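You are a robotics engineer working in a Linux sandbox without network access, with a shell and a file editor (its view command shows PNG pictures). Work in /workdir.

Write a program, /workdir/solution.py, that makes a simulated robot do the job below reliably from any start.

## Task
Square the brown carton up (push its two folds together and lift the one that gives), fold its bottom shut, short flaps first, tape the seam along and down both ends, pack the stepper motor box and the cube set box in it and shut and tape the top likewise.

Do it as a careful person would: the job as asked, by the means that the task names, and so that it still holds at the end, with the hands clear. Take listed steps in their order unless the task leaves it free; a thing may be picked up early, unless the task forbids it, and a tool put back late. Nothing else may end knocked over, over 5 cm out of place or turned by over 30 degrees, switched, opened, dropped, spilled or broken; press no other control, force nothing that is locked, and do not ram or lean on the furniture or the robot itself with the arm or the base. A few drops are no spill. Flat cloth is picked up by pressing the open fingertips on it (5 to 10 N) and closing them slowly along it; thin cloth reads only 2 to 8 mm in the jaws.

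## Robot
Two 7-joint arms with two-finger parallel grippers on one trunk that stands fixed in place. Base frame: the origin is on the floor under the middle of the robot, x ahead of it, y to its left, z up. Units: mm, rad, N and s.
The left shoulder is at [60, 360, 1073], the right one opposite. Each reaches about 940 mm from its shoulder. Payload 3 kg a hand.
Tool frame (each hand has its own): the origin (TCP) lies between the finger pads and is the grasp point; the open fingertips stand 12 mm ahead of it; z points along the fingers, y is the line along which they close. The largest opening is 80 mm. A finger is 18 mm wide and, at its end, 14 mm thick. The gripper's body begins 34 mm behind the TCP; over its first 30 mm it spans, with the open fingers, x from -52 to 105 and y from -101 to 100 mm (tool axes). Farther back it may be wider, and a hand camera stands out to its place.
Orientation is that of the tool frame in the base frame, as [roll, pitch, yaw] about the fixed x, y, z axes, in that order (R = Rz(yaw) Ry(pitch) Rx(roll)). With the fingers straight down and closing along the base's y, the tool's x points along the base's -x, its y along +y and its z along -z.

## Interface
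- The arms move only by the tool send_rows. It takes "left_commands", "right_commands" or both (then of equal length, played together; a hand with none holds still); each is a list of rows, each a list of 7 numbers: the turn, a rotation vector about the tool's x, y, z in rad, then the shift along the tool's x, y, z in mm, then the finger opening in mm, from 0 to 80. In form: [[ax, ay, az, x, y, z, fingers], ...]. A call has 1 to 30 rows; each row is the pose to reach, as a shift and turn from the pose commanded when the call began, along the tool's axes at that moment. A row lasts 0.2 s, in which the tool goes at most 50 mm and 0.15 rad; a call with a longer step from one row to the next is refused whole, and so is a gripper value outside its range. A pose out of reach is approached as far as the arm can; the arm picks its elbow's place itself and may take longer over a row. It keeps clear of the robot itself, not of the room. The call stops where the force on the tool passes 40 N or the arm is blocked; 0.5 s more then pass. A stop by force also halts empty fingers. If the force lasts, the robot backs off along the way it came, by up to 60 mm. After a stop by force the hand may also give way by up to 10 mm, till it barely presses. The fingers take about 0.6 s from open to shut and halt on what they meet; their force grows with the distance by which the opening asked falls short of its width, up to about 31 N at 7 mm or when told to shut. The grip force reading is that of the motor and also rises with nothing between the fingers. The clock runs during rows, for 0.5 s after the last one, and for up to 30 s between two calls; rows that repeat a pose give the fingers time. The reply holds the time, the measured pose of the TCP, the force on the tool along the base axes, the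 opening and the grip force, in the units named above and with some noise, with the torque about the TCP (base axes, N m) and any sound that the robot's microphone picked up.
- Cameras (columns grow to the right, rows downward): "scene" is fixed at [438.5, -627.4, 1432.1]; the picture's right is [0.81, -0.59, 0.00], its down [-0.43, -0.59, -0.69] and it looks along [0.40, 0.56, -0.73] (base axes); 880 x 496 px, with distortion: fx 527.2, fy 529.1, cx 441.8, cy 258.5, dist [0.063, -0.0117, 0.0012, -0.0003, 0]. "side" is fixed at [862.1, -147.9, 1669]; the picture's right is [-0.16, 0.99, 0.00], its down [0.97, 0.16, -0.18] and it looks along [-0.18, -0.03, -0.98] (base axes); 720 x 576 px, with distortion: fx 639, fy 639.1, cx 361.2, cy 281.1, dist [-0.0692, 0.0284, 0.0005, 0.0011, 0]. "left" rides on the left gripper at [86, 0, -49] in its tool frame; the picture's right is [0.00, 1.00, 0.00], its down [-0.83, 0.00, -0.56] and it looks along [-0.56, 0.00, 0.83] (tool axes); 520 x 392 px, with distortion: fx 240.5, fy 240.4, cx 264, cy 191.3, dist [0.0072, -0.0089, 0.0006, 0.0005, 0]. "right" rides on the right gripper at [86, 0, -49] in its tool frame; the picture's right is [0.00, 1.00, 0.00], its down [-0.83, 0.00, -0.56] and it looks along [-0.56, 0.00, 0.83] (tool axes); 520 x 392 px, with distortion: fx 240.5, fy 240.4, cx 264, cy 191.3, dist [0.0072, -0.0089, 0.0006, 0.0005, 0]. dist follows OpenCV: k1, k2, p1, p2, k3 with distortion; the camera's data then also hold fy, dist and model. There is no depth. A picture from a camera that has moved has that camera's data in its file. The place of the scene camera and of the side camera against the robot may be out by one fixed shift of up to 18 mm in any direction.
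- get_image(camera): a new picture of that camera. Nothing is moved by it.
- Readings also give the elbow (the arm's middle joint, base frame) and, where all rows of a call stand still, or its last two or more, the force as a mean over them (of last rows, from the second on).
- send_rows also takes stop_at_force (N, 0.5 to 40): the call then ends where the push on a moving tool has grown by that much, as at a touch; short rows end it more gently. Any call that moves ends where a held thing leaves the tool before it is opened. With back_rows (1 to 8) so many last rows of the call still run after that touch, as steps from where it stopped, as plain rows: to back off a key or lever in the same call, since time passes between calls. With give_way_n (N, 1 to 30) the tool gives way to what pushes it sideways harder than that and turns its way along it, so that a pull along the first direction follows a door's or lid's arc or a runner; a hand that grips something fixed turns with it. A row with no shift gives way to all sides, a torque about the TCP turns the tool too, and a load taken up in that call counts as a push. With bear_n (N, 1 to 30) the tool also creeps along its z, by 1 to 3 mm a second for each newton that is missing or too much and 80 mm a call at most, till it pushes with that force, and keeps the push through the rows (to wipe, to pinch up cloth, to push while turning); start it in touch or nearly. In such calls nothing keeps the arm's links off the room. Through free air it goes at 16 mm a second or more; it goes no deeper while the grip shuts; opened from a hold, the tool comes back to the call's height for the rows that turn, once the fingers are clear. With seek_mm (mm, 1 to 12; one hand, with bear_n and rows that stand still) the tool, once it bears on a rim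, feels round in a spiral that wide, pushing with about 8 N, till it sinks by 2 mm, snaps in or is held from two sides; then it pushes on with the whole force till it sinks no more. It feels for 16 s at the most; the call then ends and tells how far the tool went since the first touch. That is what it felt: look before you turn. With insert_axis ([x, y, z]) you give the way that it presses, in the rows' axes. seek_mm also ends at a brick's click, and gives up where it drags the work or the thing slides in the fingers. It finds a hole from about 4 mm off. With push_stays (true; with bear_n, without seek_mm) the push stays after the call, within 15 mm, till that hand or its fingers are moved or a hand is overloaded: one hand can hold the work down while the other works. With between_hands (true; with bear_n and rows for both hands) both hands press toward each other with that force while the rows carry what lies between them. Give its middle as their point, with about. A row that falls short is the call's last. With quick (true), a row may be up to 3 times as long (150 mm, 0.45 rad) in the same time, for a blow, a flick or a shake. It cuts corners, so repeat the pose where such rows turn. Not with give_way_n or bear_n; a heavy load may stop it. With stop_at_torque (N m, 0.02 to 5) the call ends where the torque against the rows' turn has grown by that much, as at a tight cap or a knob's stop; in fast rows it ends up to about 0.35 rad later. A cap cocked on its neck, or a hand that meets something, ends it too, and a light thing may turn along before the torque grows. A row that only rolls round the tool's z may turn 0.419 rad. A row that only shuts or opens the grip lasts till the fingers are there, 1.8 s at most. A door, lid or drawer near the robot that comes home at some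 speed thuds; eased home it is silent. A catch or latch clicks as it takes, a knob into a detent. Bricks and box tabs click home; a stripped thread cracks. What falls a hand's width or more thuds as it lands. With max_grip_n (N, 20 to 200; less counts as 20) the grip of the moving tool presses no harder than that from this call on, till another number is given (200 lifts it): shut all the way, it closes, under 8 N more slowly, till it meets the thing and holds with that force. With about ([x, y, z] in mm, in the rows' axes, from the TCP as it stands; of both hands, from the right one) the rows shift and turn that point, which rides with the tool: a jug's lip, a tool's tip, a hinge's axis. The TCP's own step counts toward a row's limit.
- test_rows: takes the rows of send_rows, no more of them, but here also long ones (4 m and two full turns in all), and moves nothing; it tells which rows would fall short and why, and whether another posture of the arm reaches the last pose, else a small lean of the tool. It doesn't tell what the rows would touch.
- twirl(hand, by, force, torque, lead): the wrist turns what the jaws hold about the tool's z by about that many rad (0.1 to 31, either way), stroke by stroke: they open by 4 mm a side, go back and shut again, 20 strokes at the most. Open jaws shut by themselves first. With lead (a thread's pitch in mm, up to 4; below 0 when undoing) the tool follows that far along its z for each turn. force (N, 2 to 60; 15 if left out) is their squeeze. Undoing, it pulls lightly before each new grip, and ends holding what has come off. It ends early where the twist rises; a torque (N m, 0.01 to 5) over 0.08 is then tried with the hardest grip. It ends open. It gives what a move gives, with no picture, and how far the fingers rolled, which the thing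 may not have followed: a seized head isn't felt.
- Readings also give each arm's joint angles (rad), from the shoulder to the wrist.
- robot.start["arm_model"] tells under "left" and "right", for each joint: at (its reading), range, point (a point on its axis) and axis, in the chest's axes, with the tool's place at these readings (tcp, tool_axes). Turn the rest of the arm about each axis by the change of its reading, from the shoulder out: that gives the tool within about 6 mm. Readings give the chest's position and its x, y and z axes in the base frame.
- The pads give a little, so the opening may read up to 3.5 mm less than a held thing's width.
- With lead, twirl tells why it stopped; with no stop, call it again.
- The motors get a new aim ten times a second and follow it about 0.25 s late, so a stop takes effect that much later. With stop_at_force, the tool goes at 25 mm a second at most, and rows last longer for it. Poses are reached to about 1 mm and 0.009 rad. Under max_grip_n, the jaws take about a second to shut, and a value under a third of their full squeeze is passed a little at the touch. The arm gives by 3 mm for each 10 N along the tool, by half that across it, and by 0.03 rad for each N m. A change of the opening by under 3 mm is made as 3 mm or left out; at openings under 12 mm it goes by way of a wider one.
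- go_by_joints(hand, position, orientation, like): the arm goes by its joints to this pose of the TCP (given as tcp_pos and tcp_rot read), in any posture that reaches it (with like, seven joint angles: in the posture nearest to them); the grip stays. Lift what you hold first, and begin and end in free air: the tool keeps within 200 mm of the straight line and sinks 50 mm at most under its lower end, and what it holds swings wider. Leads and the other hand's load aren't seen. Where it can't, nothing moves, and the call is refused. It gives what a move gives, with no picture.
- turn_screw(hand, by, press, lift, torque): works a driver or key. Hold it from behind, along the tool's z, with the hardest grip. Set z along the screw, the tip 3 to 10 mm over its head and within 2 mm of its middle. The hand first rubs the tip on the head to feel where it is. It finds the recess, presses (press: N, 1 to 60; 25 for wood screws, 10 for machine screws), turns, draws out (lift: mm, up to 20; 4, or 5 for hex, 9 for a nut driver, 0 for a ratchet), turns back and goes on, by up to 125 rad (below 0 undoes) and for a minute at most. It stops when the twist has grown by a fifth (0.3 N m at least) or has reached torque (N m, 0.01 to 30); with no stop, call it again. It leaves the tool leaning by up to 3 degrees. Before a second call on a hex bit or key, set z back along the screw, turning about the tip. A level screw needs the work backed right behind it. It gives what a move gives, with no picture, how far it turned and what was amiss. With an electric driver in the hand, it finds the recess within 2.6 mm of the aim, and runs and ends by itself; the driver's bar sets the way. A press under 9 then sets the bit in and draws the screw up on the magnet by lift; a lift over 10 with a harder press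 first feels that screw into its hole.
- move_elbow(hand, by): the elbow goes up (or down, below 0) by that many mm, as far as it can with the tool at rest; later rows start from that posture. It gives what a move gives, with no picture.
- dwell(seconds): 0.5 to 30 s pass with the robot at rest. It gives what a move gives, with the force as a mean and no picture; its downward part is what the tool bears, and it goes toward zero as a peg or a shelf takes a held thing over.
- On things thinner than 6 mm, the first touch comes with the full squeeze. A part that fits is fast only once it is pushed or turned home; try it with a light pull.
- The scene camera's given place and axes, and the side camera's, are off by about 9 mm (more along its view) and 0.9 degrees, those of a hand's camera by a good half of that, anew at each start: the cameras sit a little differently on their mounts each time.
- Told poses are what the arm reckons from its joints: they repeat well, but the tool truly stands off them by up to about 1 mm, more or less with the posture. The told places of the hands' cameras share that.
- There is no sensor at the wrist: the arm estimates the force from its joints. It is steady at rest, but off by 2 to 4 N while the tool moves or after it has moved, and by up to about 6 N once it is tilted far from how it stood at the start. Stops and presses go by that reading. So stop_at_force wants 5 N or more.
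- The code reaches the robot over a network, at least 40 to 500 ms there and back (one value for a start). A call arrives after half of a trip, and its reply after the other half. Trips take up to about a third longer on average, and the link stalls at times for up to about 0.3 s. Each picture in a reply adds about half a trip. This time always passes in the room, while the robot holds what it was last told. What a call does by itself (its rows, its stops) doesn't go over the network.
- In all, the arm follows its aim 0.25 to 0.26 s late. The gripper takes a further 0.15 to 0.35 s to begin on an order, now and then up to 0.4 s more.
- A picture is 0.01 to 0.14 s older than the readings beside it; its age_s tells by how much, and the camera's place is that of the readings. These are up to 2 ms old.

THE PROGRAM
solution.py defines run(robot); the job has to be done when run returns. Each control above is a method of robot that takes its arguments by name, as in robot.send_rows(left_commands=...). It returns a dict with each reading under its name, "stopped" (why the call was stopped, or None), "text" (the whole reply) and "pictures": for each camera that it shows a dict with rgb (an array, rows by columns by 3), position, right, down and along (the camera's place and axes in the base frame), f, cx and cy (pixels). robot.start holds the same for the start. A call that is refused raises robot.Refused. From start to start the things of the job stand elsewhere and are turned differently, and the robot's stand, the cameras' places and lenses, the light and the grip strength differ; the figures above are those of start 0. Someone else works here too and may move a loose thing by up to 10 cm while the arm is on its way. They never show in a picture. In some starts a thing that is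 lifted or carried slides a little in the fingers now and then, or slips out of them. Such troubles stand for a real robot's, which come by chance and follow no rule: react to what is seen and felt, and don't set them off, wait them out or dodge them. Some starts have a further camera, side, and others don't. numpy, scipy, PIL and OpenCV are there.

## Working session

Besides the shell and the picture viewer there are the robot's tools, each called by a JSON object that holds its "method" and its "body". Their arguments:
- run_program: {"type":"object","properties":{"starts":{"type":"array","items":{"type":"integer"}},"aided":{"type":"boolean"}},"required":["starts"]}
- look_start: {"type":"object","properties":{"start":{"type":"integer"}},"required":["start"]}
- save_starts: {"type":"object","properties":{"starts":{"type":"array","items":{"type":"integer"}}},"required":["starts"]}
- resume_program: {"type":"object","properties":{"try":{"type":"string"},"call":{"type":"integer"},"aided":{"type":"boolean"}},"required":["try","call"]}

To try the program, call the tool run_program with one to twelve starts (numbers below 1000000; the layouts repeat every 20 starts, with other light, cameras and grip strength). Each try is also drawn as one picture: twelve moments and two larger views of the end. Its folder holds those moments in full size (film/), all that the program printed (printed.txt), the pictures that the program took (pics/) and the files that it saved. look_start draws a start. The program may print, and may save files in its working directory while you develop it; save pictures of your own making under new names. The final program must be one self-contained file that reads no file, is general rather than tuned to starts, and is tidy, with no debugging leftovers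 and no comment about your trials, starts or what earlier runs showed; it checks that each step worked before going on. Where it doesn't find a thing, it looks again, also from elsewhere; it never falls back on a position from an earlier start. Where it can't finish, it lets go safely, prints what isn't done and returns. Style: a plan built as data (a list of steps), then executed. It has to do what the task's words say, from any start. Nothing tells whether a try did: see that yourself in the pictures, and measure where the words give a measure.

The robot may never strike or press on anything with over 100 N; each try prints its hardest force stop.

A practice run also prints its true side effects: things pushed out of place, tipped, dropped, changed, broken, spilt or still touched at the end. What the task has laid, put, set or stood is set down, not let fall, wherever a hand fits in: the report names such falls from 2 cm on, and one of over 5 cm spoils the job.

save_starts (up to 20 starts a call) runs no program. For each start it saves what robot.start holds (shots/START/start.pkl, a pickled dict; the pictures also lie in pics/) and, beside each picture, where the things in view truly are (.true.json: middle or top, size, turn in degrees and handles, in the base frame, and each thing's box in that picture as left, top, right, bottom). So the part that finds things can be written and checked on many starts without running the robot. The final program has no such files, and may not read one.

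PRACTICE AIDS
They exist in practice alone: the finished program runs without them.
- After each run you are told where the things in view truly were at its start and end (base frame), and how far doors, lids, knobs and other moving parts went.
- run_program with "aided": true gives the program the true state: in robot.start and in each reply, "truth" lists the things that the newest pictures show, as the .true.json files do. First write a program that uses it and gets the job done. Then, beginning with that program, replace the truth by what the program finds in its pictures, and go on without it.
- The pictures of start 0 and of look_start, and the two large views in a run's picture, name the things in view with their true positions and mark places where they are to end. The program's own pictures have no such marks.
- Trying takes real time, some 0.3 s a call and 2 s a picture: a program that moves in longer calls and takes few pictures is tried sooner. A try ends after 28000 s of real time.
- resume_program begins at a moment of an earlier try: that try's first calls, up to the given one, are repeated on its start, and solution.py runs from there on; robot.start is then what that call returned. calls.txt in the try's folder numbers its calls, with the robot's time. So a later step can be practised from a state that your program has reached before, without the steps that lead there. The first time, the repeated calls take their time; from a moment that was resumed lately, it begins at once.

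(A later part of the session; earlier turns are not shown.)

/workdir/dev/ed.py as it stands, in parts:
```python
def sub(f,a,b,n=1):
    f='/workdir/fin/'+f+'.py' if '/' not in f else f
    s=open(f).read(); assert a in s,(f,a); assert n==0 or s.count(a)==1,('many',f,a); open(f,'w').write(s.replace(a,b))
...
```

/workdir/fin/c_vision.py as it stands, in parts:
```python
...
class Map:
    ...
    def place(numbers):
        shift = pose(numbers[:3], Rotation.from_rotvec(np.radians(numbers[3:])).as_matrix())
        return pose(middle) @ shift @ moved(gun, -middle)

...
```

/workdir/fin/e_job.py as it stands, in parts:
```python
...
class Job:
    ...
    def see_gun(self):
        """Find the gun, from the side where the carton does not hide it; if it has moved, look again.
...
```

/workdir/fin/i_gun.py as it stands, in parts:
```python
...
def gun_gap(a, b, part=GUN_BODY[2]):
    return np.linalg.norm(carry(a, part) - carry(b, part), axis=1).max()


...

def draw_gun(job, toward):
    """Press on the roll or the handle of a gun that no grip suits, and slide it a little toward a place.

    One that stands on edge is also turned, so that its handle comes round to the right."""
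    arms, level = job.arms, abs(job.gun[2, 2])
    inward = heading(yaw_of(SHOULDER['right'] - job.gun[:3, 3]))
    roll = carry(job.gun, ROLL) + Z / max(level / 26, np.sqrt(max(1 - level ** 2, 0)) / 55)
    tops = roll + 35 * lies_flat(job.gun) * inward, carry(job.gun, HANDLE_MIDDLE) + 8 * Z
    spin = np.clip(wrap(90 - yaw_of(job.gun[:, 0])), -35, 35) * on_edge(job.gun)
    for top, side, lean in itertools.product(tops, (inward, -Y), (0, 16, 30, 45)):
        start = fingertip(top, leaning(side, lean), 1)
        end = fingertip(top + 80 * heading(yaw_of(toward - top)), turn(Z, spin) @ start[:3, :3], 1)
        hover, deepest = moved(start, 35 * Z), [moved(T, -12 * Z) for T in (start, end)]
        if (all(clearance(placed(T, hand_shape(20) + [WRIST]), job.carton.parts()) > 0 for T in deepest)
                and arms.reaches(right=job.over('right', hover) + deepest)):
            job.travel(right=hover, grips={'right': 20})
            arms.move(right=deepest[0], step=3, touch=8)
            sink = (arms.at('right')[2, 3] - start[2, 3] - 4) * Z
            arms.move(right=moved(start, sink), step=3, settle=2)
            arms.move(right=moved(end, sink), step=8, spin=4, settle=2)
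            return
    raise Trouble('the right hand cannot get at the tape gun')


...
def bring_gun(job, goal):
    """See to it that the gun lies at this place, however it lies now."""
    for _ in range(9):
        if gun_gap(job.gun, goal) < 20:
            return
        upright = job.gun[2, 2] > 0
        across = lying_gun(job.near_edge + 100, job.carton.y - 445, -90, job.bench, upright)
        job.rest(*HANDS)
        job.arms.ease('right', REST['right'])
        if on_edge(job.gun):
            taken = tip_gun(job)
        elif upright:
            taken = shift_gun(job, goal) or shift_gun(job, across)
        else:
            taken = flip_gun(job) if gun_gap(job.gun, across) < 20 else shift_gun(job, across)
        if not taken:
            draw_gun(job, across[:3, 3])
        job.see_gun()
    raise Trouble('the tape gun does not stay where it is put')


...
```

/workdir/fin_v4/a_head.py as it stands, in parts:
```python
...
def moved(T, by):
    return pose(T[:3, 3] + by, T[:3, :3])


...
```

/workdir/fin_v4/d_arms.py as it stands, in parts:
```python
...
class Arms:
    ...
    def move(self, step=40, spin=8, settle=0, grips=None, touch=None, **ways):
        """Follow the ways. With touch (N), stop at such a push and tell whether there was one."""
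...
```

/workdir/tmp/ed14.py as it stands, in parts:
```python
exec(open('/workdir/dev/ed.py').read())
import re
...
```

View /workdir/runs/049_start27/film.png

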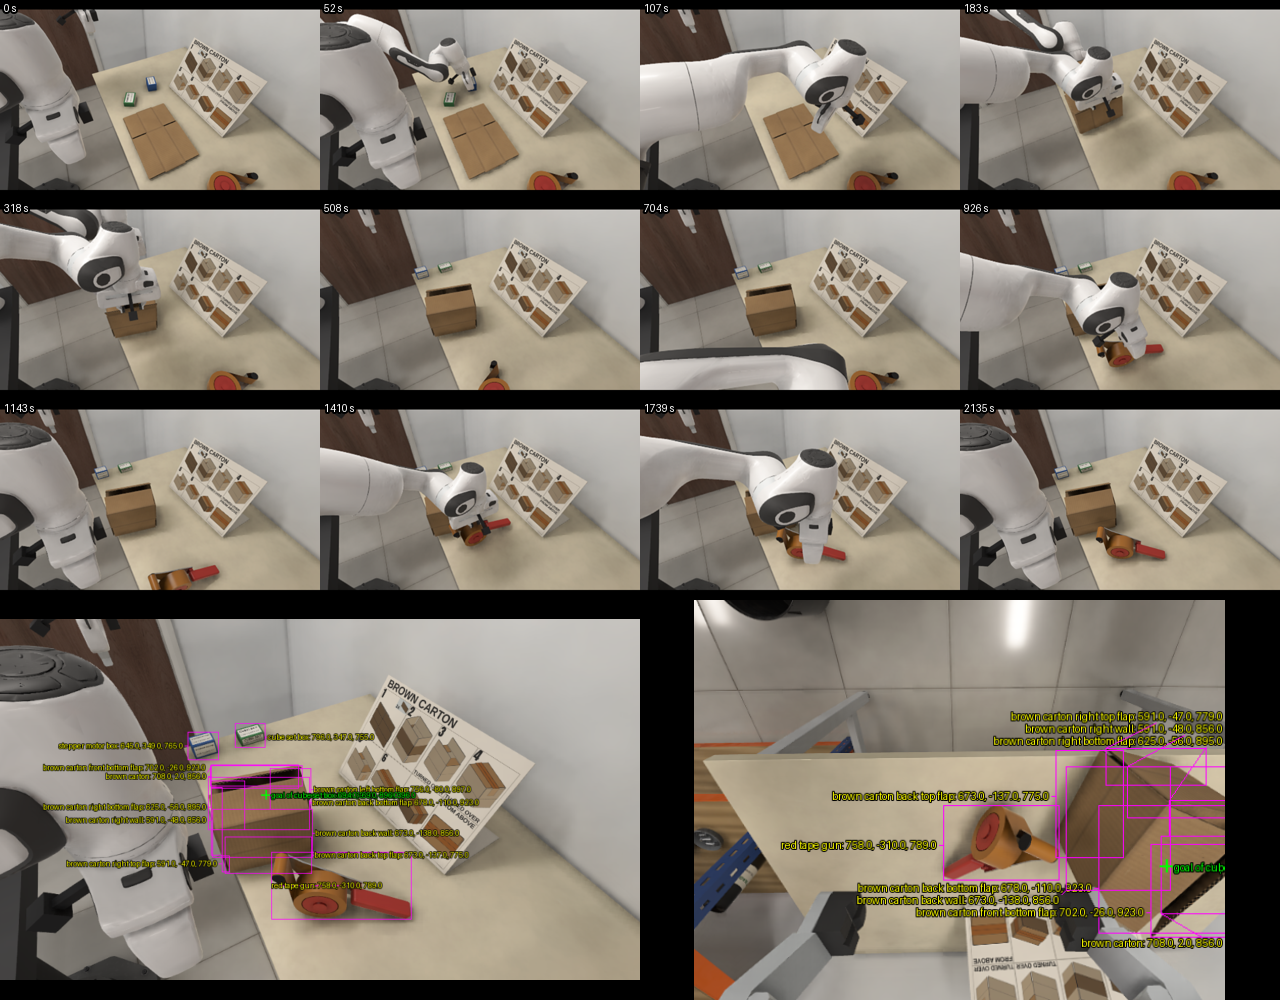

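```bash
cd /workdir && cat > tmp/e11.py <<'EOF'
exec(open('dev/ed.py').read())
sub('i_gun','''def draw_gun(job, toward):
    """Press on the roll or the handle of a gun that no grip suits, and slide it a little toward a place.
''','''def draw_gun(job, toward, handle_first):
    """Press on the roll or the handle of a gun that no grip suits, and slide it a little toward a place.
''')
sub('i_gun','''    for top, side, lean in itertools.product(tops, (inward, -Y), (0, 16, 30, 45)):''','''    for top, side, lean in itertools.product(tops[::-1] if handle_first else tops, (inward, -Y), (0, 16, 30, 45)):''')
sub('i_gun','''            arms.move(right=moved(end, sink), step=8, spin=4, settle=2)''','''            arms.move(right=moved(end, sink), step=5, spin=3, touch=18)''')
sub('i_gun','''    for _ in range(9):
        if gun_gap(job.gun, goal) < 20:
            return
        upright = job.gun[2, 2] > 0''','''    stuck = False
    for _ in range(9):
        if gun_gap(job.gun, goal) < 20:
            return
        before, upright = job.gun, job.gun[2, 2] > 0''')
sub('i_gun','''            draw_gun(job, across[:3, 3])
        job.see_gun()''','''            draw_gun(job, across[:3, 3], stuck)
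        stuck = gun_gap(job.see_gun(), before) < 20 and not stuck''')
EOF
python tmp/e11.py && cat fin/b_models.py fin/c_vision.py | head -330
```

```text
# ---------------------------------------------------------------- shapes: lists of convex parts

LENGTH, WIDTH, BOARD, FLAP = 200.0, 140.0, 3.2, 70.5
LONG_HINGE, SHORT_HINGE = 45.7, 41.8        # from the middle of the walls to the flaps' creases
FLAT = 2.3                                  # the angle between the walls of the flat carton
STEPPER, CUBE = 'stepper motor box', 'cube set box'
BOX_SIZE = {STEPPER: (70.0, 50.0, 50.0), CUBE: (80.0, 55.0, 30.0)}
BOX_COLOUR = {STEPPER: 'blue', CUBE: 'green'}
ROLLER = np.array([141.5, -50.5, 0.0])      # in the gun's frame, whose x runs from handle to nose
ROLL = np.array([35.0, 7.5, 0.0])           # the middle of the roll of tape
HANDLE_WIDTH, HANDLE_HALF_HEIGHT = 20.5, 12.5
GUN_HEIGHT = 29.0                           # of that frame over the bench
CORNERS = np.array(list(itertools.product((-1.0, 1.0), repeat=3)))


def block(xs, ys, zs):
    return np.array(list(itertools.product(xs, ys, zs)), float)


def disc(x, y, z, radius):
    return np.array([[x, y, z] + radius * heading(yaw) for yaw in range(0, 360, 15)])


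def placed(T, parts):
    return [carry(T, part) for part in parts]


def lowest(parts):
    return np.vstack(parts)[:, 2].min()


def highest(parts):
    return np.vstack(parts)[:, 2].max()


@dataclass(frozen=True)
class Carton:
    """The carton at rest on the bench.

    Its frame lies at its middle, with x along the long walls and z toward the end that is worked on.
    Flaps are listed by their side (-y, +x, +y, -x); 0 is straight out and 90 is shut."""
    bench: float
    x: float
    y: float
    yaw: float
    wall: float = FLAT
    flaps: tuple = (0, 0, 0, 0)
    other_flaps: float = 0
    roll: float = 90
    pitch: float = 0

    def shape(self):
        s, c = sin_cos(self.wall)
        long, short = X * LENGTH / 2, np.array([c, s, 0]) * WIDTH / 2
        parts = []
        for i, (middle, along) in enumerate(((-short, long), (long, short), (short, -long), (-long, -short))):
            way = unit(along)
            out = np.array([way[1], -way[0], 0])
            middle, hinge = middle + out * BOARD / 2, (LONG_HINGE, SHORT_HINGE)[i % 2]
            parts.append(middle + CORNERS @ [along, out * BOARD / 2, Z * hinge])
            for end, angle in ((Z, self.flaps[i]), (-Z, self.other_flaps)):
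                s, c = sin_cos(angle)
                reach = (end * c - out * s) * FLAP / 2
                parts.append(middle + end * hinge + reach
                             + CORNERS @ [along - 3.5 * way, (out * c + end * s) * BOARD / 2, reach])
        return parts

    def axes(self):
        return Rotation.from_euler('xyz', [self.roll, self.pitch, self.yaw], degrees=True).as_matrix()

    def parts(self):
        parts = placed(pose([self.x, self.y, 0], self.axes()), self.shape())
        return [part + rise for rise in [Z * (self.bench - lowest(parts))] for part in parts]

    def frame(self):
        return pose(np.mean(self.parts()[::3], axis=(0, 1)), self.axes())

    def mouth(self):
        """The same frame, at the level of the long flaps' creases."""
        return self.frame() @ pose(Z * LONG_HINGE)


@dataclass(frozen=True)
class Box:
    """A box at rest on a level; its size is given as it stands, the longer side first."""
    level: float
    x: float
    y: float
    yaw: float
    size: tuple

    def frame(self):
        return pose([self.x, self.y, self.level], turn(Z, self.yaw))

    def parts(self):
        return placed(self.frame(), [(CORNERS + Z) * self.size / 2])


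def lying_gun(x, y, yaw, bench, upright):
    """The gun's frame as it lies on its plate, or overturned on its roll and the end of its handle."""
    return pose([x, y, bench + GUN_HEIGHT], turn(Z, yaw) @ (np.eye(3) if upright else turn(X, 180) @ turn(Y, 4)))


GUN_RED = {True: [block((-150.5, -24), (-26.5, -7), (-10.5, 15)), disc(36.2, 10, 25.3, 36.4)],     # when upright
           False: [block((-152, -47), (-28, -7.5), (-12, 10.5)), disc(36, 7, -25.7, 36.4)[2:11]]}
HANDLE_MIDDLE = np.array([-87.5, -17.5, 0.0])
GUN_HANDLE = HANDLE_MIDDLE + np.vstack([CORNERS * (63.5, 10, 13), CORNERS * (63.5, 7, 16)])
GUN_NOSE = np.vstack([disc(x, y, z, radius) for (x, y, _), radius in ((ROLL, 55), (ROLLER, 12)) for z in (-28, 25)])
GUN_BODY = [block((-152, -24), (-28, -6), (-16, 16)),       # handle, roll and nose
            block((-20, 90), (-44, 62), (-29, 26)), block((70, 154), (-63, 10), (-29, 26))]


def lies_flat(gun):
    return abs(gun[2, 2]) > 0.995


def on_edge(gun):
    return abs(gun[2, 2]) < 0.55


def gun_bottom(gun):
    return lowest(placed(gun, [GUN_NOSE, GUN_HANDLE]))


WRIST = CORNERS * 58 + [88, 0, -210]        # in the tool frame


def finger_shape(opening):
    return [block((-9, 9), (s * opening / 2, s * (opening / 2 + thick)), zs)
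            for s in (-1, 1) for thick, zs in ((14, (-8, 12)), (19, (-20, -8)), (26, (-36, -20)))]


def hand_shape(opening):
    return finger_shape(opening) + [block((-24, 24), (-101, 101), (-100, -35)),
                                    block((-52, -20), (-15, 15), (-85, -45)),
                                    block((20, 106), (-17, 17), (-85, -47))]


def clearance(parts, others):
    """A lower bound of the gap between two sets of blocks; below 0 where they overlap."""
    least = np.inf
    for a, b in itertools.product(parts, others):
        edges = [part[[4, 2, 1]] - part[0] for part in (a, b)]
        ways = np.vstack([*edges, np.cross(edges[0][:, None], edges[1][None]).reshape(-1, 3)])
        size = np.linalg.norm(ways, axis=1)
        ways = ways[size > 1e-6] / size[size > 1e-6, None]
        p, q = a @ ways.T, b @ ways.T
        least = min(least, np.maximum(p.min(0) - q.max(0), q.min(0) - p.max(0)).max())
    return least


# ---------------------------------------------------------------- seeing

CAMERA_PLACE = np.array([86.0, 0.0, -49.0])     # in the tool frame
CAMERA_AXES = np.column_stack([[0, 1, 0], [-0.8262, 0, -0.5634], [-0.5634, 0, 0.8262]])
CARD_TINT = np.array([0.17, -0.19])             # log(red / green), log(blue / green), less the bench's


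def looking(eye, target):
    """The tool pose that has its camera at eye and the target in mid picture, fingers down."""
    along = unit(np.subtract(target, eye))
    right = unit(np.cross(along, -Z))
    R = np.column_stack([right, np.cross(along, right), along]) @ CAMERA_AXES.T
    return pose(eye - R @ CAMERA_PLACE, R)


def orbit(target, azimuth, elevation, distance):
    s, c = sin_cos(elevation)
    return looking(target + distance * (heading(azimuth) * c + Z * s), target)


class Camera:
    """What has been learnt of a hand camera: how it sits on its mount, and its colour cast."""

    def __init__(self):
        self.mount = np.eye(4)
        self.bench_tint = None


class View:
    """One picture of a hand camera."""

    def __init__(self, picture, camera, tool, opening):
        self.camera, self.tool, self.layers = camera, tool, {}
        self.lens = np.array([[picture['f'], 0, picture['cx']], [0, picture['fy'], picture['cy']], [0, 0, 1]])
        self.told = pose(picture['position'], Rotation.from_matrix(
            np.column_stack([picture['right'], picture['down'], picture['along']])).as_matrix())
        rgb = cv2.undistort(picture['rgb'], self.lens, np.array(picture['dist'], float))
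        light = np.log(cv2.GaussianBlur(rgb.astype(np.float32), (0, 0), 0.7) + 4)
        self.tint = light[..., [0, 2]] - light[..., [1]]
        self.light = light.mean(2)
        hidden = cv2.dilate(self.mask(placed(tool, finger_shape(opening))), np.ones((27, 27), np.uint8))
        self.usable = np.pad(1 - hidden[5:-5, 5:-5], 5).astype(np.float32)

    def project(self, points):
        T = self.told @ self.camera.mount
        local = (points - T[:3, 3]) @ T[:3, :3] @ self.lens.T
        return local[..., :2] / np.maximum(local[..., 2:], 8.0)

    def mask(self, parts):
        image = np.zeros(self.light.shape, np.uint8)
        for part in parts:
            corners = np.clip(self.project(part), -3000, 3000)
            cv2.fillConvexPoly(image, cv2.convexHull(np.round(corners * 8).astype(np.int32)), 1, shift=3)
        return image

    def layer(self, colour):
        """How far each pixel has this colour, from 0 to 1."""
        if colour not in self.layers:
            red, blue = np.moveaxis(self.tint - self.camera.bench_tint, 2, 0)
            brown = (red * CARD_TINT[0] + blue * CARD_TINT[1]) / (CARD_TINT @ CARD_TINT)
            off = np.abs(red * CARD_TINT[1] - blue * CARD_TINT[0]) / (CARD_TINT @ CARD_TINT)
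            if colour == 'blue':
                share = self.solid((blue - red > 0.65) & (blue > 0.1 - 0.9 * red), blue - red, 0.09)
            elif colour == 'green':
                share = self.solid((red < -0.2) & (blue < 0.1 - 0.9 * red), -red - blue / 2, 0.06)
            else:
                share = {'card': np.where(off < 0.4 + 0.35 * brown, (brown - 0.1) / 0.9, 0),
                         'bench': 2 - np.hypot(red, blue) / 0.04,
                         'red': (red + blue - 0.15) / 0.6 * (red > 0.2),
                         'orange': (-blue - 0.45) / 0.2 * (red > 0.25)}[colour]
            self.layers[colour] = np.clip(share, 0, 1).astype(np.float32)
        return self.layers[colour]

    def solid(self, strong, strength, faint):
        """A box's whole face: its strong colour, the thin rims of it round the white labels, and those."""
        ridges = cv2.morphologyEx(strength.astype(np.float32), cv2.MORPH_TOPHAT, np.ones((7, 7), np.uint8))
        blobs = (strong | (ridges > faint) & (strength > 1.3 * faint) & (self.light > 3.8)).astype(np.uint8)
        count, labels = cv2.connectedComponents(blobs)
        solid = np.zeros(blobs.shape, np.uint8)
        for label in np.flatnonzero(np.bincount(labels[strong], minlength=count) > 15):
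            core = np.argwhere(strong & (labels == label))
            points = np.argwhere(labels == label)
            points = points[np.hypot(*(points - core.mean(0)).T) < 1.2 * np.hypot(*np.ptp(core, axis=0))]
            cv2.fillConvexPoly(solid, cv2.convexHull(points[:, ::-1].astype(np.int32)), 1)
        return cv2.GaussianBlur(solid.astype(np.float32), (0, 0), 0.6)


def sample(image, pixels):
    pixels = pixels.astype(np.float32)
    return cv2.remap(image, pixels[..., 0], pixels[..., 1], cv2.INTER_LINEAR, borderValue=0)


def overlap(parts, views, colour):
    """How well the shape covers the colour and no more: 1 where they agree in all the views."""
    hit = size = spill = rim = 0.0
    for view in views:
        inside = view.mask(parts)
        x, y, w, h = cv2.boundingRect(inside)
        crop = np.s_[max(y - 8, 0):y + h + 8, max(x - 8, 0):x + w + 8]
        inside, usable, share = inside[crop], view.usable[crop], view.layer(colour)[crop]
        around = (cv2.dilate(inside, np.ones((13, 13), np.uint8)) - inside) * usable
        inside = inside * usable
        hit, size = hit + (share * inside).sum(), size + inside.sum()
        spill, rim = spill + (share * around).sum(), rim + around.sum()
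    return hit / (size + 30) - 0.5 * spill / (rim + 30)


def search(shape, guess, doubt, views, colour):
    """Roughly fit the numbers of shape(numbers), one at a time, so that the shape covers the colour."""
    votes = [(2 * view.layer(colour) - 1) * view.usable for view in views]

    def worth(values):
        parts = shape(values)
        return (sum(vote[view.mask(parts) > 0].sum() for view, vote in zip(views, votes))
                - 40 * np.sum(np.abs(values - guess) / doubt))

    numbers = guess
    for scale, loose in ((1, 3), (0.3, 3), (1, None), (0.3, None), (0.1, None)):
        for i in np.flatnonzero(doubt[:loose] > 3):
            steps = np.outer(np.linspace(-2, 2, 9) * doubt[i] * scale, np.eye(len(guess))[i])
            numbers = max(numbers + steps, key=worth)
    return numbers


def outline_matches(parts, view, colour, reach):
    """Points on the shape's outline, each with the nearby edge of the colour along its normal."""
    starts, ends, shares, normals = [], [], [], []
    corners, first = view.project(np.vstack(parts)), 0
    for part in parts:
        ring = first + cv2.convexHull(corners[first:first + len(part)].astype(np.float32), returnPoints=False)[:, 0]
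        first += len(part)
        for i, j in zip(ring, np.roll(ring, -1)):
            edge = corners[j] - corners[i]
            count = int(min(np.hypot(*edge) / 4, 150))
            if count:
                starts, ends = starts + [i] * count, ends + [j] * count
                shares += list((np.arange(count) + 0.5) / count)
                normals += [unit([edge[1], -edge[0]])] * count
    if not starts:
        return None
    blend = np.zeros((len(starts), len(corners)))
    blend[np.arange(len(starts)), starts] = 1 - np.array(shares)
    blend[np.arange(len(starts)), ends] = shares
    pixels, normals = view.project(blend @ np.vstack(parts)), np.array(normals)
    steps = np.arange(-reach - 3, reach + 3.1, 0.5)
    lines = pixels[:, None] + steps[:, None] * normals[:, None]
    inner = sample(view.mask(parts).astype(np.float32), pixels[:, None] + np.array([[2], [4]]) * normals[:, None])
    bell = np.arange(-6, 7) * np.exp(-np.arange(-6, 7) ** 2 / 14)
    drop = cv2.filter2D(sample(view.layer(colour), lines), -1, -bell[None] / bell[7:].sum())
    drop *= cv2.erode(sample(view.usable, lines), np.ones((1, 13), np.uint8)) > 0.99
    best = 6 + np.argmax((drop * (1 - 0.3 * np.abs(steps) / reach))[:, 6:-6], axis=1)
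    before, peak, after = (drop[np.arange(len(best)), best + k] for k in (-1, 0, 1))
    offset = steps[best] + np.clip(0.25 * (after - before) / np.maximum(2 * peak - before - after, 1e-4), -0.5, 0.5)
    shown = (inner.max(1) < 0.3) & (sample(view.usable, pixels[:, None])[:, 0] > 0.99)
    found = shown & (peak > 0.35)
    return blend[found], normals[found], (pixels + offset[:, None] * normals)[found], shown.sum()


def align(shape, guess, doubt, views, colour, reaches=(14, 8, 4, 3)):
    """Fit the numbers of shape(numbers) to the views; doubt is how far each may be out.

    Returns the numbers and the share of the outline that lies on an edge of the colour."""
    numbers = guess = np.array(guess, float)
    for reach in reaches:
        parts = shape(numbers)
        matches = [(view, *m) for view in views for m in [outline_matches(parts, view, colour, reach)] if m]

        def misses(values):
            corners = np.vstack(shape(values))
            return np.concatenate([((view.project(blend @ corners) - edge) * normals).sum(1)
                                   for view, blend, normals, edge, _ in matches] + [np.zeros(0)])

        def cost(values):
            miss = misses(values)
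            return np.r_[miss / (1 + (miss / (reach / 5)) ** 2) ** 0.35, (values - guess) / doubt]

        numbers = least_squares(cost, numbers, x_scale=doubt, max_nfev=15).x
    return numbers, (np.abs(misses(numbers)) < 2).sum() / (sum(m[-1] for m in matches) + 10)
```

```bash
cd /workdir && cat fin/b_models.py fin/c_vision.py | tail -n +331; cat fin/g_carton.py fin/h_flaps.py
```

```text
class Map:
    """The bench seen from above, on a grid."""

    STEP = 5.0
    xs, ys = np.arange(330, 1150, STEP), np.arange(-850, 600, STEP)

    @classmethod
    def layers(cls, views, colour, height):
        """For each view the colour at this height, and whether the view shows the place."""
        grid = np.stack(np.broadcast_arrays(cls.xs[:, None], cls.ys[None], height), -1)
        pixels = [view.project(grid) for view in views]
        shown = np.array([sample(view.usable, p) > 0.99 for view, p in zip(views, pixels)])
        return np.array([sample(view.layer(colour), p) for view, p in zip(views, pixels)]) * shown, shown

    @classmethod
    def mean(cls, views, colour, height):
        shares, shown = cls.layers(views, colour, height)
        return (shares.sum(0) / (shown.sum(0) + 0.2)).astype(np.float32)

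    @classmethod
    def places(cls, image, parts, yaws, count=4):
        """The likeliest (x, y, yaw) of these parts' footprint in a map, best first."""
        half = int(np.hypot(*np.vstack(parts)[:, :2].T).max() / cls.STEP) + 6
        found = []
        for yaw in yaws:
            inside = np.zeros((2 * half + 1,) * 2, np.uint8)
            for part in placed(pose([0, 0, 0], turn(Z, yaw)), parts):
                cells = np.round(part[:, 1::-1] / cls.STEP + half).astype(np.int32)
                cv2.fillConvexPoly(inside, cv2.convexHull(cells), 1)
            around = cv2.dilate(inside, np.ones((9, 9), np.uint8)) - inside
            score = cv2.filter2D(image, -1, inside / inside.sum() - 0.6 * around / around.sum(),
                                 borderType=cv2.BORDER_CONSTANT)
            for _ in range(count):
                i, j = np.unravel_index(score.argmax(), score.shape)
                found.append((score[i, j], cls.xs[i], cls.ys[j], yaw))
                cv2.circle(score, (int(j), int(i)), 14, -1, -1)
        chosen = []
        for _, *place in sorted(found, reverse=True):
            if len(chosen) < count and all(np.hypot(place[0] - p[0], place[1] - p[1]) > 60 for p in chosen):
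                chosen.append(place)
        return chosen


def bench_tint(views, height):
    """The commonest pale, warm tint in the space before the robot."""
    grid = np.stack(np.meshgrid(np.arange(560, 1000, 6), np.arange(-550, 350, 6), [height]), -1)[:, :, 0]
    tints = np.vstack([sample(v.tint, v.project(grid))[sample(v.usable, v.project(grid)) > 0.99] for v in views])
    counts, reds, blues = np.histogram2d(*tints.T, bins=(26, 28), range=((-0.09, 0.17), (-0.28, 0.0)))
    i, j = np.unravel_index(cv2.GaussianBlur(counts, (0, 0), 1).argmax(), counts.shape)
    return np.median(tints[np.hypot(*(tints - [reds[i], blues[j]]).T) < 0.04], axis=0)


def bench_edges(views, bench):
    """x of the bench's near edge and y of its left end."""
    top = (Map.mean(views, 'bench', bench) > 0.6).astype(np.uint8)
    top = cv2.morphologyEx(top, cv2.MORPH_OPEN, np.ones((5, 5), np.uint8)).astype(bool)
    columns = top[:, (np.abs(Map.ys) < 300) & top.any(0)]
    near = np.percentile(Map.xs[columns.argmax(0)], 25)
    rows = top[(Map.xs > near) & (Map.xs < near + 280) & top.any(1)]
    return near, np.median(Map.ys[::-1][rows[:, ::-1].argmax(1)])


def find_flat_carton(views, bench):
    """The flat carton or None; its yaw runs from the fold nearer to its slots to the other."""
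    def shape(numbers):
        return Carton(bench, *numbers).parts()

    def slot_contrast(x, y, yaw):
        T = pose([x, y, bench + 11], turn(Z, yaw))
        lines = [carry(T, block(np.arange(u - 9, u + 10, 1.5), np.r_[-105:-50:5, 55:110:5], [0])).reshape(13, -1, 3)
                 for u in (-30, 30)]
        contrast = np.zeros(2)
        for view in views:
            pixels = [view.project(line) for line in lines]
            if all(sample(view.usable, p).min() > 0.99 for p in pixels):
                contrast += [np.mean(np.ptp(sample(view.light, p), axis=0)) for p in pixels]
        return contrast

    places = Map.places(Map.mean(views, 'card', bench + 8), shape((0, 0, 0)), range(-180, 0, 4), 2)
    (x, y, yaw), fit = max((align(shape, p, (30, 30, 10), views, 'card') for p in places), key=lambda f: f[1])
    near, far = slot_contrast(x, y, yaw)
    if fit < 0.3 or overlap(shape((x, y, yaw)), views, 'card') < 0.6 or near == far:
        return None
    place, _ = align(shape, (x, y, wrap(yaw if near > far else yaw + 180)), (10, 10, 3), views, 'card', (5, 3))
    return Carton(bench, *place)


def calibrate(cameras, views, carton):
    """Fit the cameras' mounts and the bench's height to the flat carton, seen from all round."""
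    def shape(numbers):
        for camera, mount in zip(cameras, numbers[4:].reshape(-1, 6)):
            camera.mount = pose(mount[:3], Rotation.from_rotvec(np.radians(mount[3:])).as_matrix())
        return Carton(*numbers[:4]).parts()

    guess = np.r_[carton.bench, carton.x, carton.y, carton.yaw, np.zeros(6 * len(cameras))]
    doubt = np.r_[40, 30, 30, 10, np.tile([4, 4, 4, 0.8, 0.8, 0.8], len(cameras))]
    numbers, fit = align(shape, guess, doubt, views, 'card', (20, 14, 8, 5, 3, 3))
    shape(numbers)
    return Carton(*numbers[:4]) if fit > 0.6 else None


def find_carton(views, expected):
    """The carton, lying or standing as expected but anywhere near and with its folds measured, or None."""
    def carton(numbers):
        return replace(expected, x=numbers[0], y=numbers[1], yaw=numbers[2], wall=numbers[3],
                       flaps=tuple(numbers[4:]))

    def shape(numbers):
        return carton(numbers).parts()

    upright = expected.roll == expected.pitch == 0
    guess = np.r_[expected.x, expected.y, expected.yaw, expected.wall, expected.flaps]
    doubt = np.r_[40, 40, 15, 40 if expected.roll else 0.5 if expected.other_flaps else 6, [45 if upright else 2] * 4]
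    rough = search(shape, guess, doubt, views, 'card')
    free, as_expected = (align(shape, start, np.minimum(doubt, 12), views, 'card', (8, 5, 3))
                         for start in (rough, np.r_[rough[:4], guess[4:]]))
    numbers, fit = free if free[1] > as_expected[1] + 0.03 else as_expected
    return carton(numbers) if fit > 0.55 and overlap(shape(numbers), views, 'card') > 0.65 else None


def carton_shift(carton, views):
    """How far, at its ends, the views show the carton to have been moved."""
    def shape(numbers):
        return replace(carton, x=numbers[0], y=numbers[1], yaw=numbers[2]).parts()

    guess = np.array([carton.x, carton.y, carton.yaw])
    shift = search(shape, guess, np.array([30, 30, 10]), views, 'card') - guess
    return np.hypot(*shift[:2]) + abs(np.radians(shift[2])) * LENGTH / 2


def tape_shown(carton, views):
    """The share of the far end, the seam and the near end that looks unlike the board on both sides of it."""
    mouth, shares = carton.mouth(), []
    down, along = range(-46, -7, 4), range(-94, 95, 4)
    for xs, zs, out in (([103], down, X), (along, [2], Z), ([-103], down, -X)):
        view = max(views, key=lambda v: unit(v.told[:3, 3] - mouth[:3, 3]) @ mouth[:3, :3] @ out)

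        def colour(ys):
            pixels = view.project(np.array([carry(mouth, block(xs, [y], zs)) for y in ys]))
            return np.median(np.dstack([sample(view.tint, pixels), 0.4 * sample(view.light, pixels)]), axis=0)

        board = (colour((-48, -44, -40)) + colour((40, 44, 48))) / 2
        shares.append(np.mean(np.linalg.norm(colour((-16, -12, -8, 8, 12, 16)) - board, axis=1) > 0.05))
    return shares


def refit_box(name, box, views, reaches=(14, 8, 4, 3)):
    """The box fitted from about where it is, and how well it then agrees with the views."""
    def shape(numbers):
        return Box(box.level, *numbers, box.size).parts()

    place, fit = align(shape, (box.x, box.y, box.yaw), (40, 40, 60), views, BOX_COLOUR[name], reaches)
    return Box(box.level, *place, box.size), (fit + overlap(shape(place), views, BOX_COLOUR[name])) / 2


def find_box(name, views, level, where):
    """The box, on whichever face it rests, at a place for which where(x, y) holds; or None."""
    colour, (a, b, c) = BOX_COLOUR[name], BOX_SIZE[name]
    best, score = None, 0.55
    image = Map.mean(views, colour, level + c * 0.6) * where(Map.xs[:, None], Map.ys[None])
    for x, y, _ in Map.places(image, [CORNERS * 28], [0], 3):
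        near = [v for v in views if overlap([CORNERS * 15 + [x, y, level + 20]], [v], colour) > 0.05]
        for size, yaw in itertools.product({(a, b, c), (a, c, b), (b, c, a)} if near else (), (0, 45, 90, 135)):
            box, worth = refit_box(name, Box(level, x, y, yaw, size), near, (20, 10, 5, 3))
            worth += 0.03 * (size == (a, b, c))
            if worth > score and where(box.x, box.y):
                best, score = box, worth
    return best


def refit_gun(gun, views):
    """The gun fitted from about where it is, and how well it then agrees with the views.

    If it lies flat, it stays so; if not, its handle alone is fitted, which shows from all sides."""
    def place(numbers):
        shift = pose(numbers[:3], Rotation.from_rotvec(np.radians(numbers[3:])).as_matrix())
        return pose(middle) @ shift @ moved(gun, -middle)

    def shape(numbers):
        return placed(place(numbers), red)

    middle = carry(gun, HANDLE_MIDDLE)
    red, loose = (GUN_RED[gun[2, 2] > 0], 0.01) if lies_flat(gun) else ([GUN_HANDLE], 15)
    numbers, fit = align(shape, np.zeros(6), (30, 30, loose, loose, loose, 15), views, 'red', (24, 14, 8, 4, 3))
    parts = shape(numbers)
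    return place(numbers), (fit + min(overlap(parts, views, 'red'), overlap(parts[:1], views, 'red'))) / 2


def find_gun(views, bench, least_worth):
    """The pose of the tape gun, or None. It lies on either side or, after a fall, may lean or stand on edge."""
    def fits(rest):
        parts = placed(rest, GUN_RED[rest[2, 2] > 0] if lies_flat(rest) else [GUN_HANDLE])
        image = Map.mean(views, 'red', np.mean([part[:, 2].mean() for part in parts]) + 5)
        return [refit_gun(pose([x, y, 0], turn(Z, yaw)) @ rest, views)
                for x, y, yaw in Map.places(image, parts, range(0, 360 if lies_flat(rest) else 180, 6), 2)]

    def merit(fit):
        """Its nose also has to account for the tape's orange, and it has to touch the bench."""
        gun, worth = fit
        inside = sum((share * view.mask([carry(gun, GUN_NOSE)])).sum() for share, view in zip(orange, views))
        return worth + 0.25 * lies_flat(gun) + inside / (np.sum(orange) + 50) - abs(gun_bottom(gun) - bench) / 200

    orange = [view.layer('orange') * view.usable for view in views]
    found = [fit for upright in (True, False) for fit in fits(lying_gun(0, 0, 0, bench, upright))]
    gun, worth = max(found, key=lambda fit: fit[1])
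    if worth < 0.72 and len(views) > 2:
        ways_round = [pose(HANDLE_MIDDLE, np.diag(signs)) @ pose(-HANDLE_MIDDLE) for signs in CORNERS if signs.prod() > 0]
        for height, slope, roll in itertools.product((25, 70, 115, 160), (-30, 30), (0, 90)):
            rest = pose(Z * (bench + height), turn(Y, slope) @ turn(X, roll)) @ pose(-HANDLE_MIDDLE)
            found += [(handle @ way, worth) for handle, worth in fits(rest) for way in ways_round]
        gun, worth = max(found, key=merit)
    return gun if worth > least_worth else None


def held_handle(view):
    """The gun's handle in the tool frame. It runs right under the camera: its width in each row tells its distance.

    Its end is out of the picture, unless it has slid along."""
    red = cv2.morphologyEx((view.layer('red') > 0.4).astype(np.uint8), cv2.MORPH_OPEN, np.ones((15, 15), np.uint8))
    labels, rows = cv2.connectedComponents(red)[1], np.arange(12, 270, 3)
    widths = (labels[rows] == 1 + np.bincount(labels[rows].ravel(), minlength=2)[1:].argmax()).sum(1)
    sharp = (widths > 50) & ((widths < 190) | (rows > 250))
    if sharp.sum() < 3:
        raise Trouble('the tape gun is not in the jaws')
    rays = np.array([[view.lens[0, 2], row, 1] for row in rows[sharp]]) @ np.linalg.inv(view.lens).T
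    back = carry(np.linalg.inv(view.tool) @ view.told @ view.camera.mount,
                 rays * view.lens[0, 0] * HANDLE_WIDTH / widths[sharp, None])
    slope, z = np.polyfit(np.r_[back[:, 0], 0], np.r_[back[:, 2] + HANDLE_HALF_HEIGHT, 0], 1)
    return pose([0 if widths[0] > 50 else back[:, 0].max() - 103, 0, z], turn(Y, -np.degrees(np.arctan(slope))))


# ---------------------------------------------------------------- squaring, standing and turning the carton

# Each stage of squaring: the rise of the lower wall and of the short wall beside it, the squeeze
# (mm a hand), the lean of the left and of the right hand, and the lift off the bench.
OPENING = [(0, 0, 14, 0, 0, 0), (4, 0, 14, 0, 0, 0), (10, 0, 10, 0, 0, 0), (18, 0, 5, 0, 0, 0)]
BENDING = [(18, 12, 3, 0, 0, 2), (20, 25, 2, 5, 0, 2), (24, 36, 1, 10, 0, 3), (28, 47, 0, 15, 0, 3),
           (32, 58, 0, 20, 0, 3), (35, 70, 0, 25, 5, 3), (38, 82, 0, 30, 8, 3), (40, 93, 0, 36, 10, 3)]
EASING = [(38, 82, 0, 30, 8, 3), (33, 67, 0, 28, 5, 1), (20, 70, 0, 26, 5, 0), (8, 76, 0, 24, 5, 0),
          (0, 78, 0, 22, 5, 0)]


def slide_flat_carton(job):
    """Press on the flat carton and slide it to where it lies across, with a fold before each hand."""
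    arms = job.arms
    goal = np.array([max(job.near_edge + 110, 712), min(job.left_end - 210, 90) - 170])
    for _ in range(8):
        carton = job.see_carton()
        spin = wrap(-90 - carton.yaw)
        if carton.wall > 15 or flat_distance((carton.x, carton.y), goal) < 12 and abs(spin) < 4:
            return
        pivot = (job.near_edge + 100, goal[1]) if abs(spin) > 40 else goal
        half = np.clip(0.65 * spin, -75, 75)        # more than half, as the fingers slip
        places = [((carton.x, carton.y), -half), (pivot, -half), (pivot, half), (goal, half)]
        way = [fingertip([*place, job.bench + 3], leaning(heading(yaw + 200))) for place, yaw in places]
        job.rest('left')
        job.come_to_carton({'right': 80}, right=moved(way[0], 35 * Z))
        unloaded = arms.force('right')[2]
        arms.move(right=way[0], step=5, settle=2)
        if arms.force('right')[2] - unloaded < 6:
            raise Trouble('the fingers do not bear on the carton')
        arms.move(right=way, step=12, spin=4, settle=2)
        job.carton = replace(carton, x=goal[0], y=goal[1], yaw=-90)
    raise Trouble('the carton does not slide into place')


def feel_bench(job, hand, T):
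    """How much higher than reckoned this hand meets the bench with its fingertips at T."""
    job.arms.move(**{hand: moved(T, 6 * Z)}, step=15, settle=2)
    job.arms.move(**{hand: moved(T, -6 * Z)}, step=2, settle=3)
    met = job.arms.at(hand)[2, 3] - T[2, 3]
    job.arms.move(**{hand: moved(T, (met + 3) * Z)}, step=6)
    if abs(met) > 4.5:
        raise Trouble(f'the {hand} hand does not meet the bench beside the carton')
    return met


def square(job):
    """Push the folds together, lift the one that gives, and bend the walls well past square so that they stay."""
    arms, carton = job.arms, job.carton
    way = heading(carton.yaw)
    corner = np.array([carton.x, carton.y, job.bench]) + way * (LENGTH / 2 - WIDTH / 2 * sin_cos(carton.wall)[1])
    level = dict.fromkeys(HANDS, 0.0)

    def poses(low_rise, high_rise, squeeze, left_lean, right_lean, lift):
        low = corner - LENGTH * (way * sin_cos(low_rise)[1] - Z * sin_cos(low_rise)[0])
        high = corner + WIDTH * (way * sin_cos(high_rise)[1] + Z * sin_cos(high_rise)[0])
        push, heel = squeeze * unit(high - low), 18 * sin_cos(left_lean)[0] * (low_rise < 3)
        return {'left': fingertip(low + push + Z * (lift + heel + level['left']), leaning(-way, left_lean), -1),
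                'right': fingertip(high - push + Z * (lift + level['right']), leaning(way, right_lean), -1)}

    def follow(stages, step):
        arms.move(step=step, settle=2, **{hand: [poses(*stage)[hand] for stage in stages] for hand in HANDS})

    flat = carton.wall < 15
    start = poses(0, 0 if flat else carton.wall, -14, 0, 0, 0 if flat else -4)
    start['left'] = poses(0, 0, -14, 0, 0, 0)['left']
    job.come_to_carton(dict.fromkeys(HANDS, 50), **{hand: moved(T, 40 * Z) for hand, T in start.items()})
    for hand in HANDS if flat else ['left']:
        level[hand] = feel_bench(job, hand, start[hand]) + 0.7
    arms.move(step=6, settle=2, **{hand: moved(T, level[hand] * Z) for hand, T in start.items()})
    if flat:
        follow(OPENING[:2], 3)
        follow(OPENING[2:], 4)
    else:
        follow([(0, carton.wall, 3, 0, 0, 0)], 3)
    follow([stage for stage in BENDING if stage[0] + stage[1] > carton.wall + 10], 8)
    arms.wait(20)
    follow(EASING, 8)
    arms.move(left=moved(arms.aim['left'], 3 * Z - 20 * way), right=moved(arms.aim['right'], 45 * way), step=20)
    x, y, _ = corner - way * (LENGTH / 2 - WIDTH / 2 * sin_cos(77)[1])
    job.check_carton('the carton has not stayed square', lambda seen: seen.wall > 65, x=x, y=y, wall=77)


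def stand(job):
    """Take the lying carton by its upper bottom flap and stand it on its top flaps."""
    arms, lying = job.arms, job.carton
    x, y, yaw = job.station()
    s, c = sin_cos(lying.wall)
    if lying.roll == 0:
        return

    def grip(bend):
        """The hand comes aslant, so it bends the flap outward; in the air most of that springs back."""
        crease = pose([WIDTH / 2 * c, WIDTH / 2 * s + BOARD / 2, LONG_HINGE], turn(X, -bend))
        return crease @ pose(Z * (FLAP - 18), facing(-Z, X))

    start, end = lying.frame() @ grip(24), replace(lying, x=x + 9, y=y - 17, yaw=yaw + 180, roll=0).frame() @ grip(8)
    job.rest('left')
    job.come_to_carton({'right': 80}, right=start @ pose(-50 * Z))
    if arms.move(right=start, step=5, touch=10):
        raise Trouble('the fingers met the carton on the way to its flap')
    arms.jaws(right=0)
    if not 0.8 < arms.opening('right') < 8:
        raise Trouble('the fingers have missed the flap')
    load = placed(np.linalg.inv(grip(8)), lying.shape())
    way = [moved(T, Z * (job.bench + 18 - lowest(placed(T, load)))) for T in [start] + line('right', start, end, 8)]
    for held in [T @ np.linalg.inv(grip(8)) for T in way[2::2]]:
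        place = dict(x=held[0, 3], y=held[1, 3], yaw=yaw_of(held[:, 0]))
        job.carton_maybe += [replace(lying, **place), replace(lying, **place | dict(roll=0, yaw=wrap(place['yaw'], 180)))]
    arms.move(right=way, step=30)
    arms.move(right=moved(end, 3 * Z), step=6, settle=2)
    arms.jaws(right=40)
    job.carton_maybe = []
    job.see_carton(x=x, y=y, yaw=yaw, roll=0, wall=86)


def roll_carton(job, goal, hold, rolls):
    """Clamp the carton by its long walls, at hold in its frame, and set it down as goal is.

    Rolls are the turns of the hands about the line between them at the start."""
    arms, carton = job.arms, job.carton
    shape, pitch = carton.shape(), goal.pitch - carton.pitch
    start, end = carry(carton.frame(), hold), carry(goal.frame(), hold)

    def clamp(hand, share, gap, lift=0):
        between = replace(carton, yaw=carton.yaw + share * (goal.yaw - carton.yaw), pitch=carton.pitch + share * pitch)
        across, middle = between.axes()[:, 1], start + share * (end - start)
        middle[2] = job.bench + lift - lowest([(part - hold) @ between.axes().T for part in shape])
        rotation = turn(across, rolls[hand] + share * pitch) @ leaning(SIDE[hand] * across, 50)
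        return fingertip(middle + SIDE[hand] * (WIDTH / 2 + BOARD + gap) * across, rotation, -1)

    def follow(stages, **how):
        arms.move(**how, **{hand: [clamp(hand, *stage) for stage in stages] for hand in HANDS})

    job.come_to_carton(dict.fromkeys(HANDS, 28), **{hand: clamp(hand, 0, 60, 10) for hand in HANDS})
    follow([(0, 12)], step=20, settle=2)
    unloaded = arms.force('left') - arms.force('right')
    follow([(0, -6)], step=4, settle=3)
    if (arms.force('left') - arms.force('right') - unloaded) @ carton.axes()[:, 1] < 10:
        raise Trouble('the hands do not clamp the carton')
    job.carton_maybe = [replace(goal, pitch=goal.pitch % 360)]
    follow([(0, -6, 12)], step=4)
    follow([(share, -6, 12) for share in np.linspace(0, 1, 10)], step=15, spin=5, settle=2)
    follow([(1, -6)], step=3, settle=2)
    follow([(1, 5)], step=3)
    follow([(1, 50)])
    job.carton, job.carton_maybe = job.carton_maybe[0], [carton]
    job.see_carton()


def centre_carton(job):
    """Bring the standing carton back to the station if it has strayed."""
    x, y, yaw = job.station()
    if flat_distance((job.carton.x, job.carton.y), (x, y)) > 16 or abs(job.carton.yaw - yaw) > 5:
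        roll_carton(job, replace(job.carton, x=x, y=y, yaw=yaw), np.zeros(3), {'left': -10, 'right': 5})


def turn_over(job):
    """Roll the carton onto its end, then onto its taped bottom."""
    x, y, yaw = job.station()
    if job.carton.other_flaps == 0:
        job.carton = replace(job.carton, flaps=(0, 0, 0, 0), other_flaps=90, wall=90, pitch=180)
    if job.carton.pitch == 180:
        roll_carton(job, replace(job.carton, x=x + 10, y=-45, yaw=-4, pitch=270), -2.4 * Z, {'left': -55, 'right': -35})
    if job.carton.pitch == 270:
        roll_carton(job, replace(job.carton, x=x - 6, y=y + 6, yaw=yaw, pitch=360), 22.6 * Z, {'left': -60, 'right': -52})
    if job.carton.pitch:
        raise Trouble('the carton has not rolled over')


# ---------------------------------------------------------------- the flaps, in the frame of the carton's mouth
# The left hand works on the +y and -x flaps, the right hand on the -y and +x ones.

CREASE = WIDTH / 2 + BOARD / 2


def trace(job, place, points, hands=HANDS, **how):
    """Move the hands through the poses place(hand, *point)."""
    mouth = job.carton.mouth()
    job.arms.move(settle=2, **how, **{hand: [mouth @ place(hand, *point) for point in points] for hand in hands})


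def come_over(job, place, point, grip, hands=HANDS, rise=45):
    mouth = job.carton.mouth()
    job.come_to_carton(dict.fromkeys(hands, grip), **{hand: moved(mouth @ place(hand, *point), rise * Z) for hand in hands})


def inside_long_flap(hand, angle):
    """The fingertips on the inner face of a long flap that stands at this angle."""
    out, (s, c) = SIDE[hand] * Y, sin_cos(angle)
    point = out * CREASE - SIDE[hand] * 10 * X + 55 * (Z * c - out * s) - BOARD / 2 * (out * c + Z * s)
    return fingertip(point, leaning(out, 8), 1)


def outside_long_flap(hand, angle, sink=0):
    """The fingers against the edge of a spread long flap, or on the outer face of one that is up."""
    out, (s, c) = SIDE[hand] * Y, sin_cos(angle)
    lean = np.interp(angle, (-40, -15, 20, 60), (0, 15, 15, 35))
    if angle < -15:
        under = np.interp(angle, (-50, -15), (11, 18))
        point = out * (CREASE + BOARD / 2 - FLAP * s - under * np.tan(np.radians(lean))) + Z * (FLAP * c - under)
    else:
        radius = np.interp(angle, (-15, 47, 70, 90), (52, 45, 26, 24))
        point = out * CREASE + radius * (Z * c - out * s) + BOARD / 2 * (out * c + Z * s)
    return fingertip(point - sink * Z, leaning(out, lean), np.clip((angle + lean - 90) / 15, -1, 1))


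def outside_short_flap(hand, angle, radius):
    """The shut fingertips on a short flap, so far from its crease; the leans keep the hands apart and in reach."""
    out, (s, c) = -SIDE[hand] * X, sin_cos(angle)
    lean = np.interp(angle, (0, 45, 135, 150, 168), (20, 28, 28, 20, 20) if hand == 'left' else (-7, 2, 2, 2, 0))
    point = (out * (LENGTH + BOARD) / 2 + Z * (SHORT_HINGE - LONG_HINGE)
             + radius * (Z * c - out * s) + BOARD / 2 * (out * c + Z * s))
    return fingertip(point, leaning(out, lean), np.clip((angle + lean - 90) / 15, -1, 1))


def on_short_flaps(hand, height):
    """A finger on each short flap, at their side, so that the other long flap can come down."""
    return fingertip([0, SIDE[hand] * 52, height], leaning(SIDE[hand] * Y, 8))


def spread_long_flaps(job):
    """Bend the long flaps outward, which makes room for the hands."""
    centre_carton(job)
    entry = max(*job.carton.flaps[::2], 0) + 6
    come_over(job, inside_long_flap, [entry], 50)
    trace(job, inside_long_flap, [[angle] for angle in (entry, -20, -45, -72, -30, -10)], step=10)
    flaps = job.carton.flaps
    job.check_carton('the long flaps have not stayed spread', lambda seen: max(seen.flaps[::2]) < -20,
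                     flaps=(-35, flaps[1], -35, flaps[3]))


def fold_short_flaps(job, deep):
    """Fold the short flaps in. In the empty carton they go deep, so that they spring back no more than flat."""
    inward = [(-10, 48), (20, 45), (45, 38), (62, 33), (75, 30), (90, 27), (108, 22 if deep else 26)]
    come_over(job, outside_short_flap, inward[0], 0)
    trace(job, outside_short_flap, inward + [(135, 30)] * deep, step=6)
    if deep:
        trace(job, outside_short_flap, [(150, 31), (168, 32)], step=3)
    job.arms.wait(25 if deep else 10)
    trace(job, outside_short_flap, [(130, 28), (90, 28)] if deep else [(80, 28), (50, 34)], step=15)
    flaps, rest = job.carton.flaps, 95 if deep else 58
    job.check_carton('the short flaps have not stayed folded', lambda seen: min(seen.flaps[1::2]) > 45,
                     wall=90, flaps=(flaps[0], rest, flaps[2], rest))


def press_long_flaps(job, hands):
    start = min(job.carton.flaps[::2]) - 18
    angles = [start] + [angle for angle in (-50, -40, -32, -25, -15, 0, 20, 47, 60, 70, 90) if angle > start]
    come_over(job, outside_long_flap, [start], 50, hands)
    trace(job, outside_long_flap, [[angle] for angle in angles], hands, step=6)
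    trace(job, outside_long_flap, [[90, 8]], hands, step=2)


def fold_long_flaps(job, pin):
    """Fold the long flaps over the short ones; with pin, the left hand holds those down for the first."""
    pin = pin and job.carton.flaps[2] < 0
    if pin:
        come_over(job, on_short_flaps, [45], 80, ['left'])
        trace(job, on_short_flaps, [[45], [-32]], ['left'], step=6)
        press_long_flaps(job, ['right'])
        trace(job, on_short_flaps, [[0], [70]], ['left'], step=12)
    press_long_flaps(job, ['left'] if pin else HANDS)
    job.arms.wait(15)
    trace(job, outside_long_flap, [[90], [70], [47], [20]], step=12)
    job.check_carton('the long flaps have not stayed folded', lambda seen: min(seen.flaps[::2]) > 36,
                     flaps=(50, 90, 50, 90))
```

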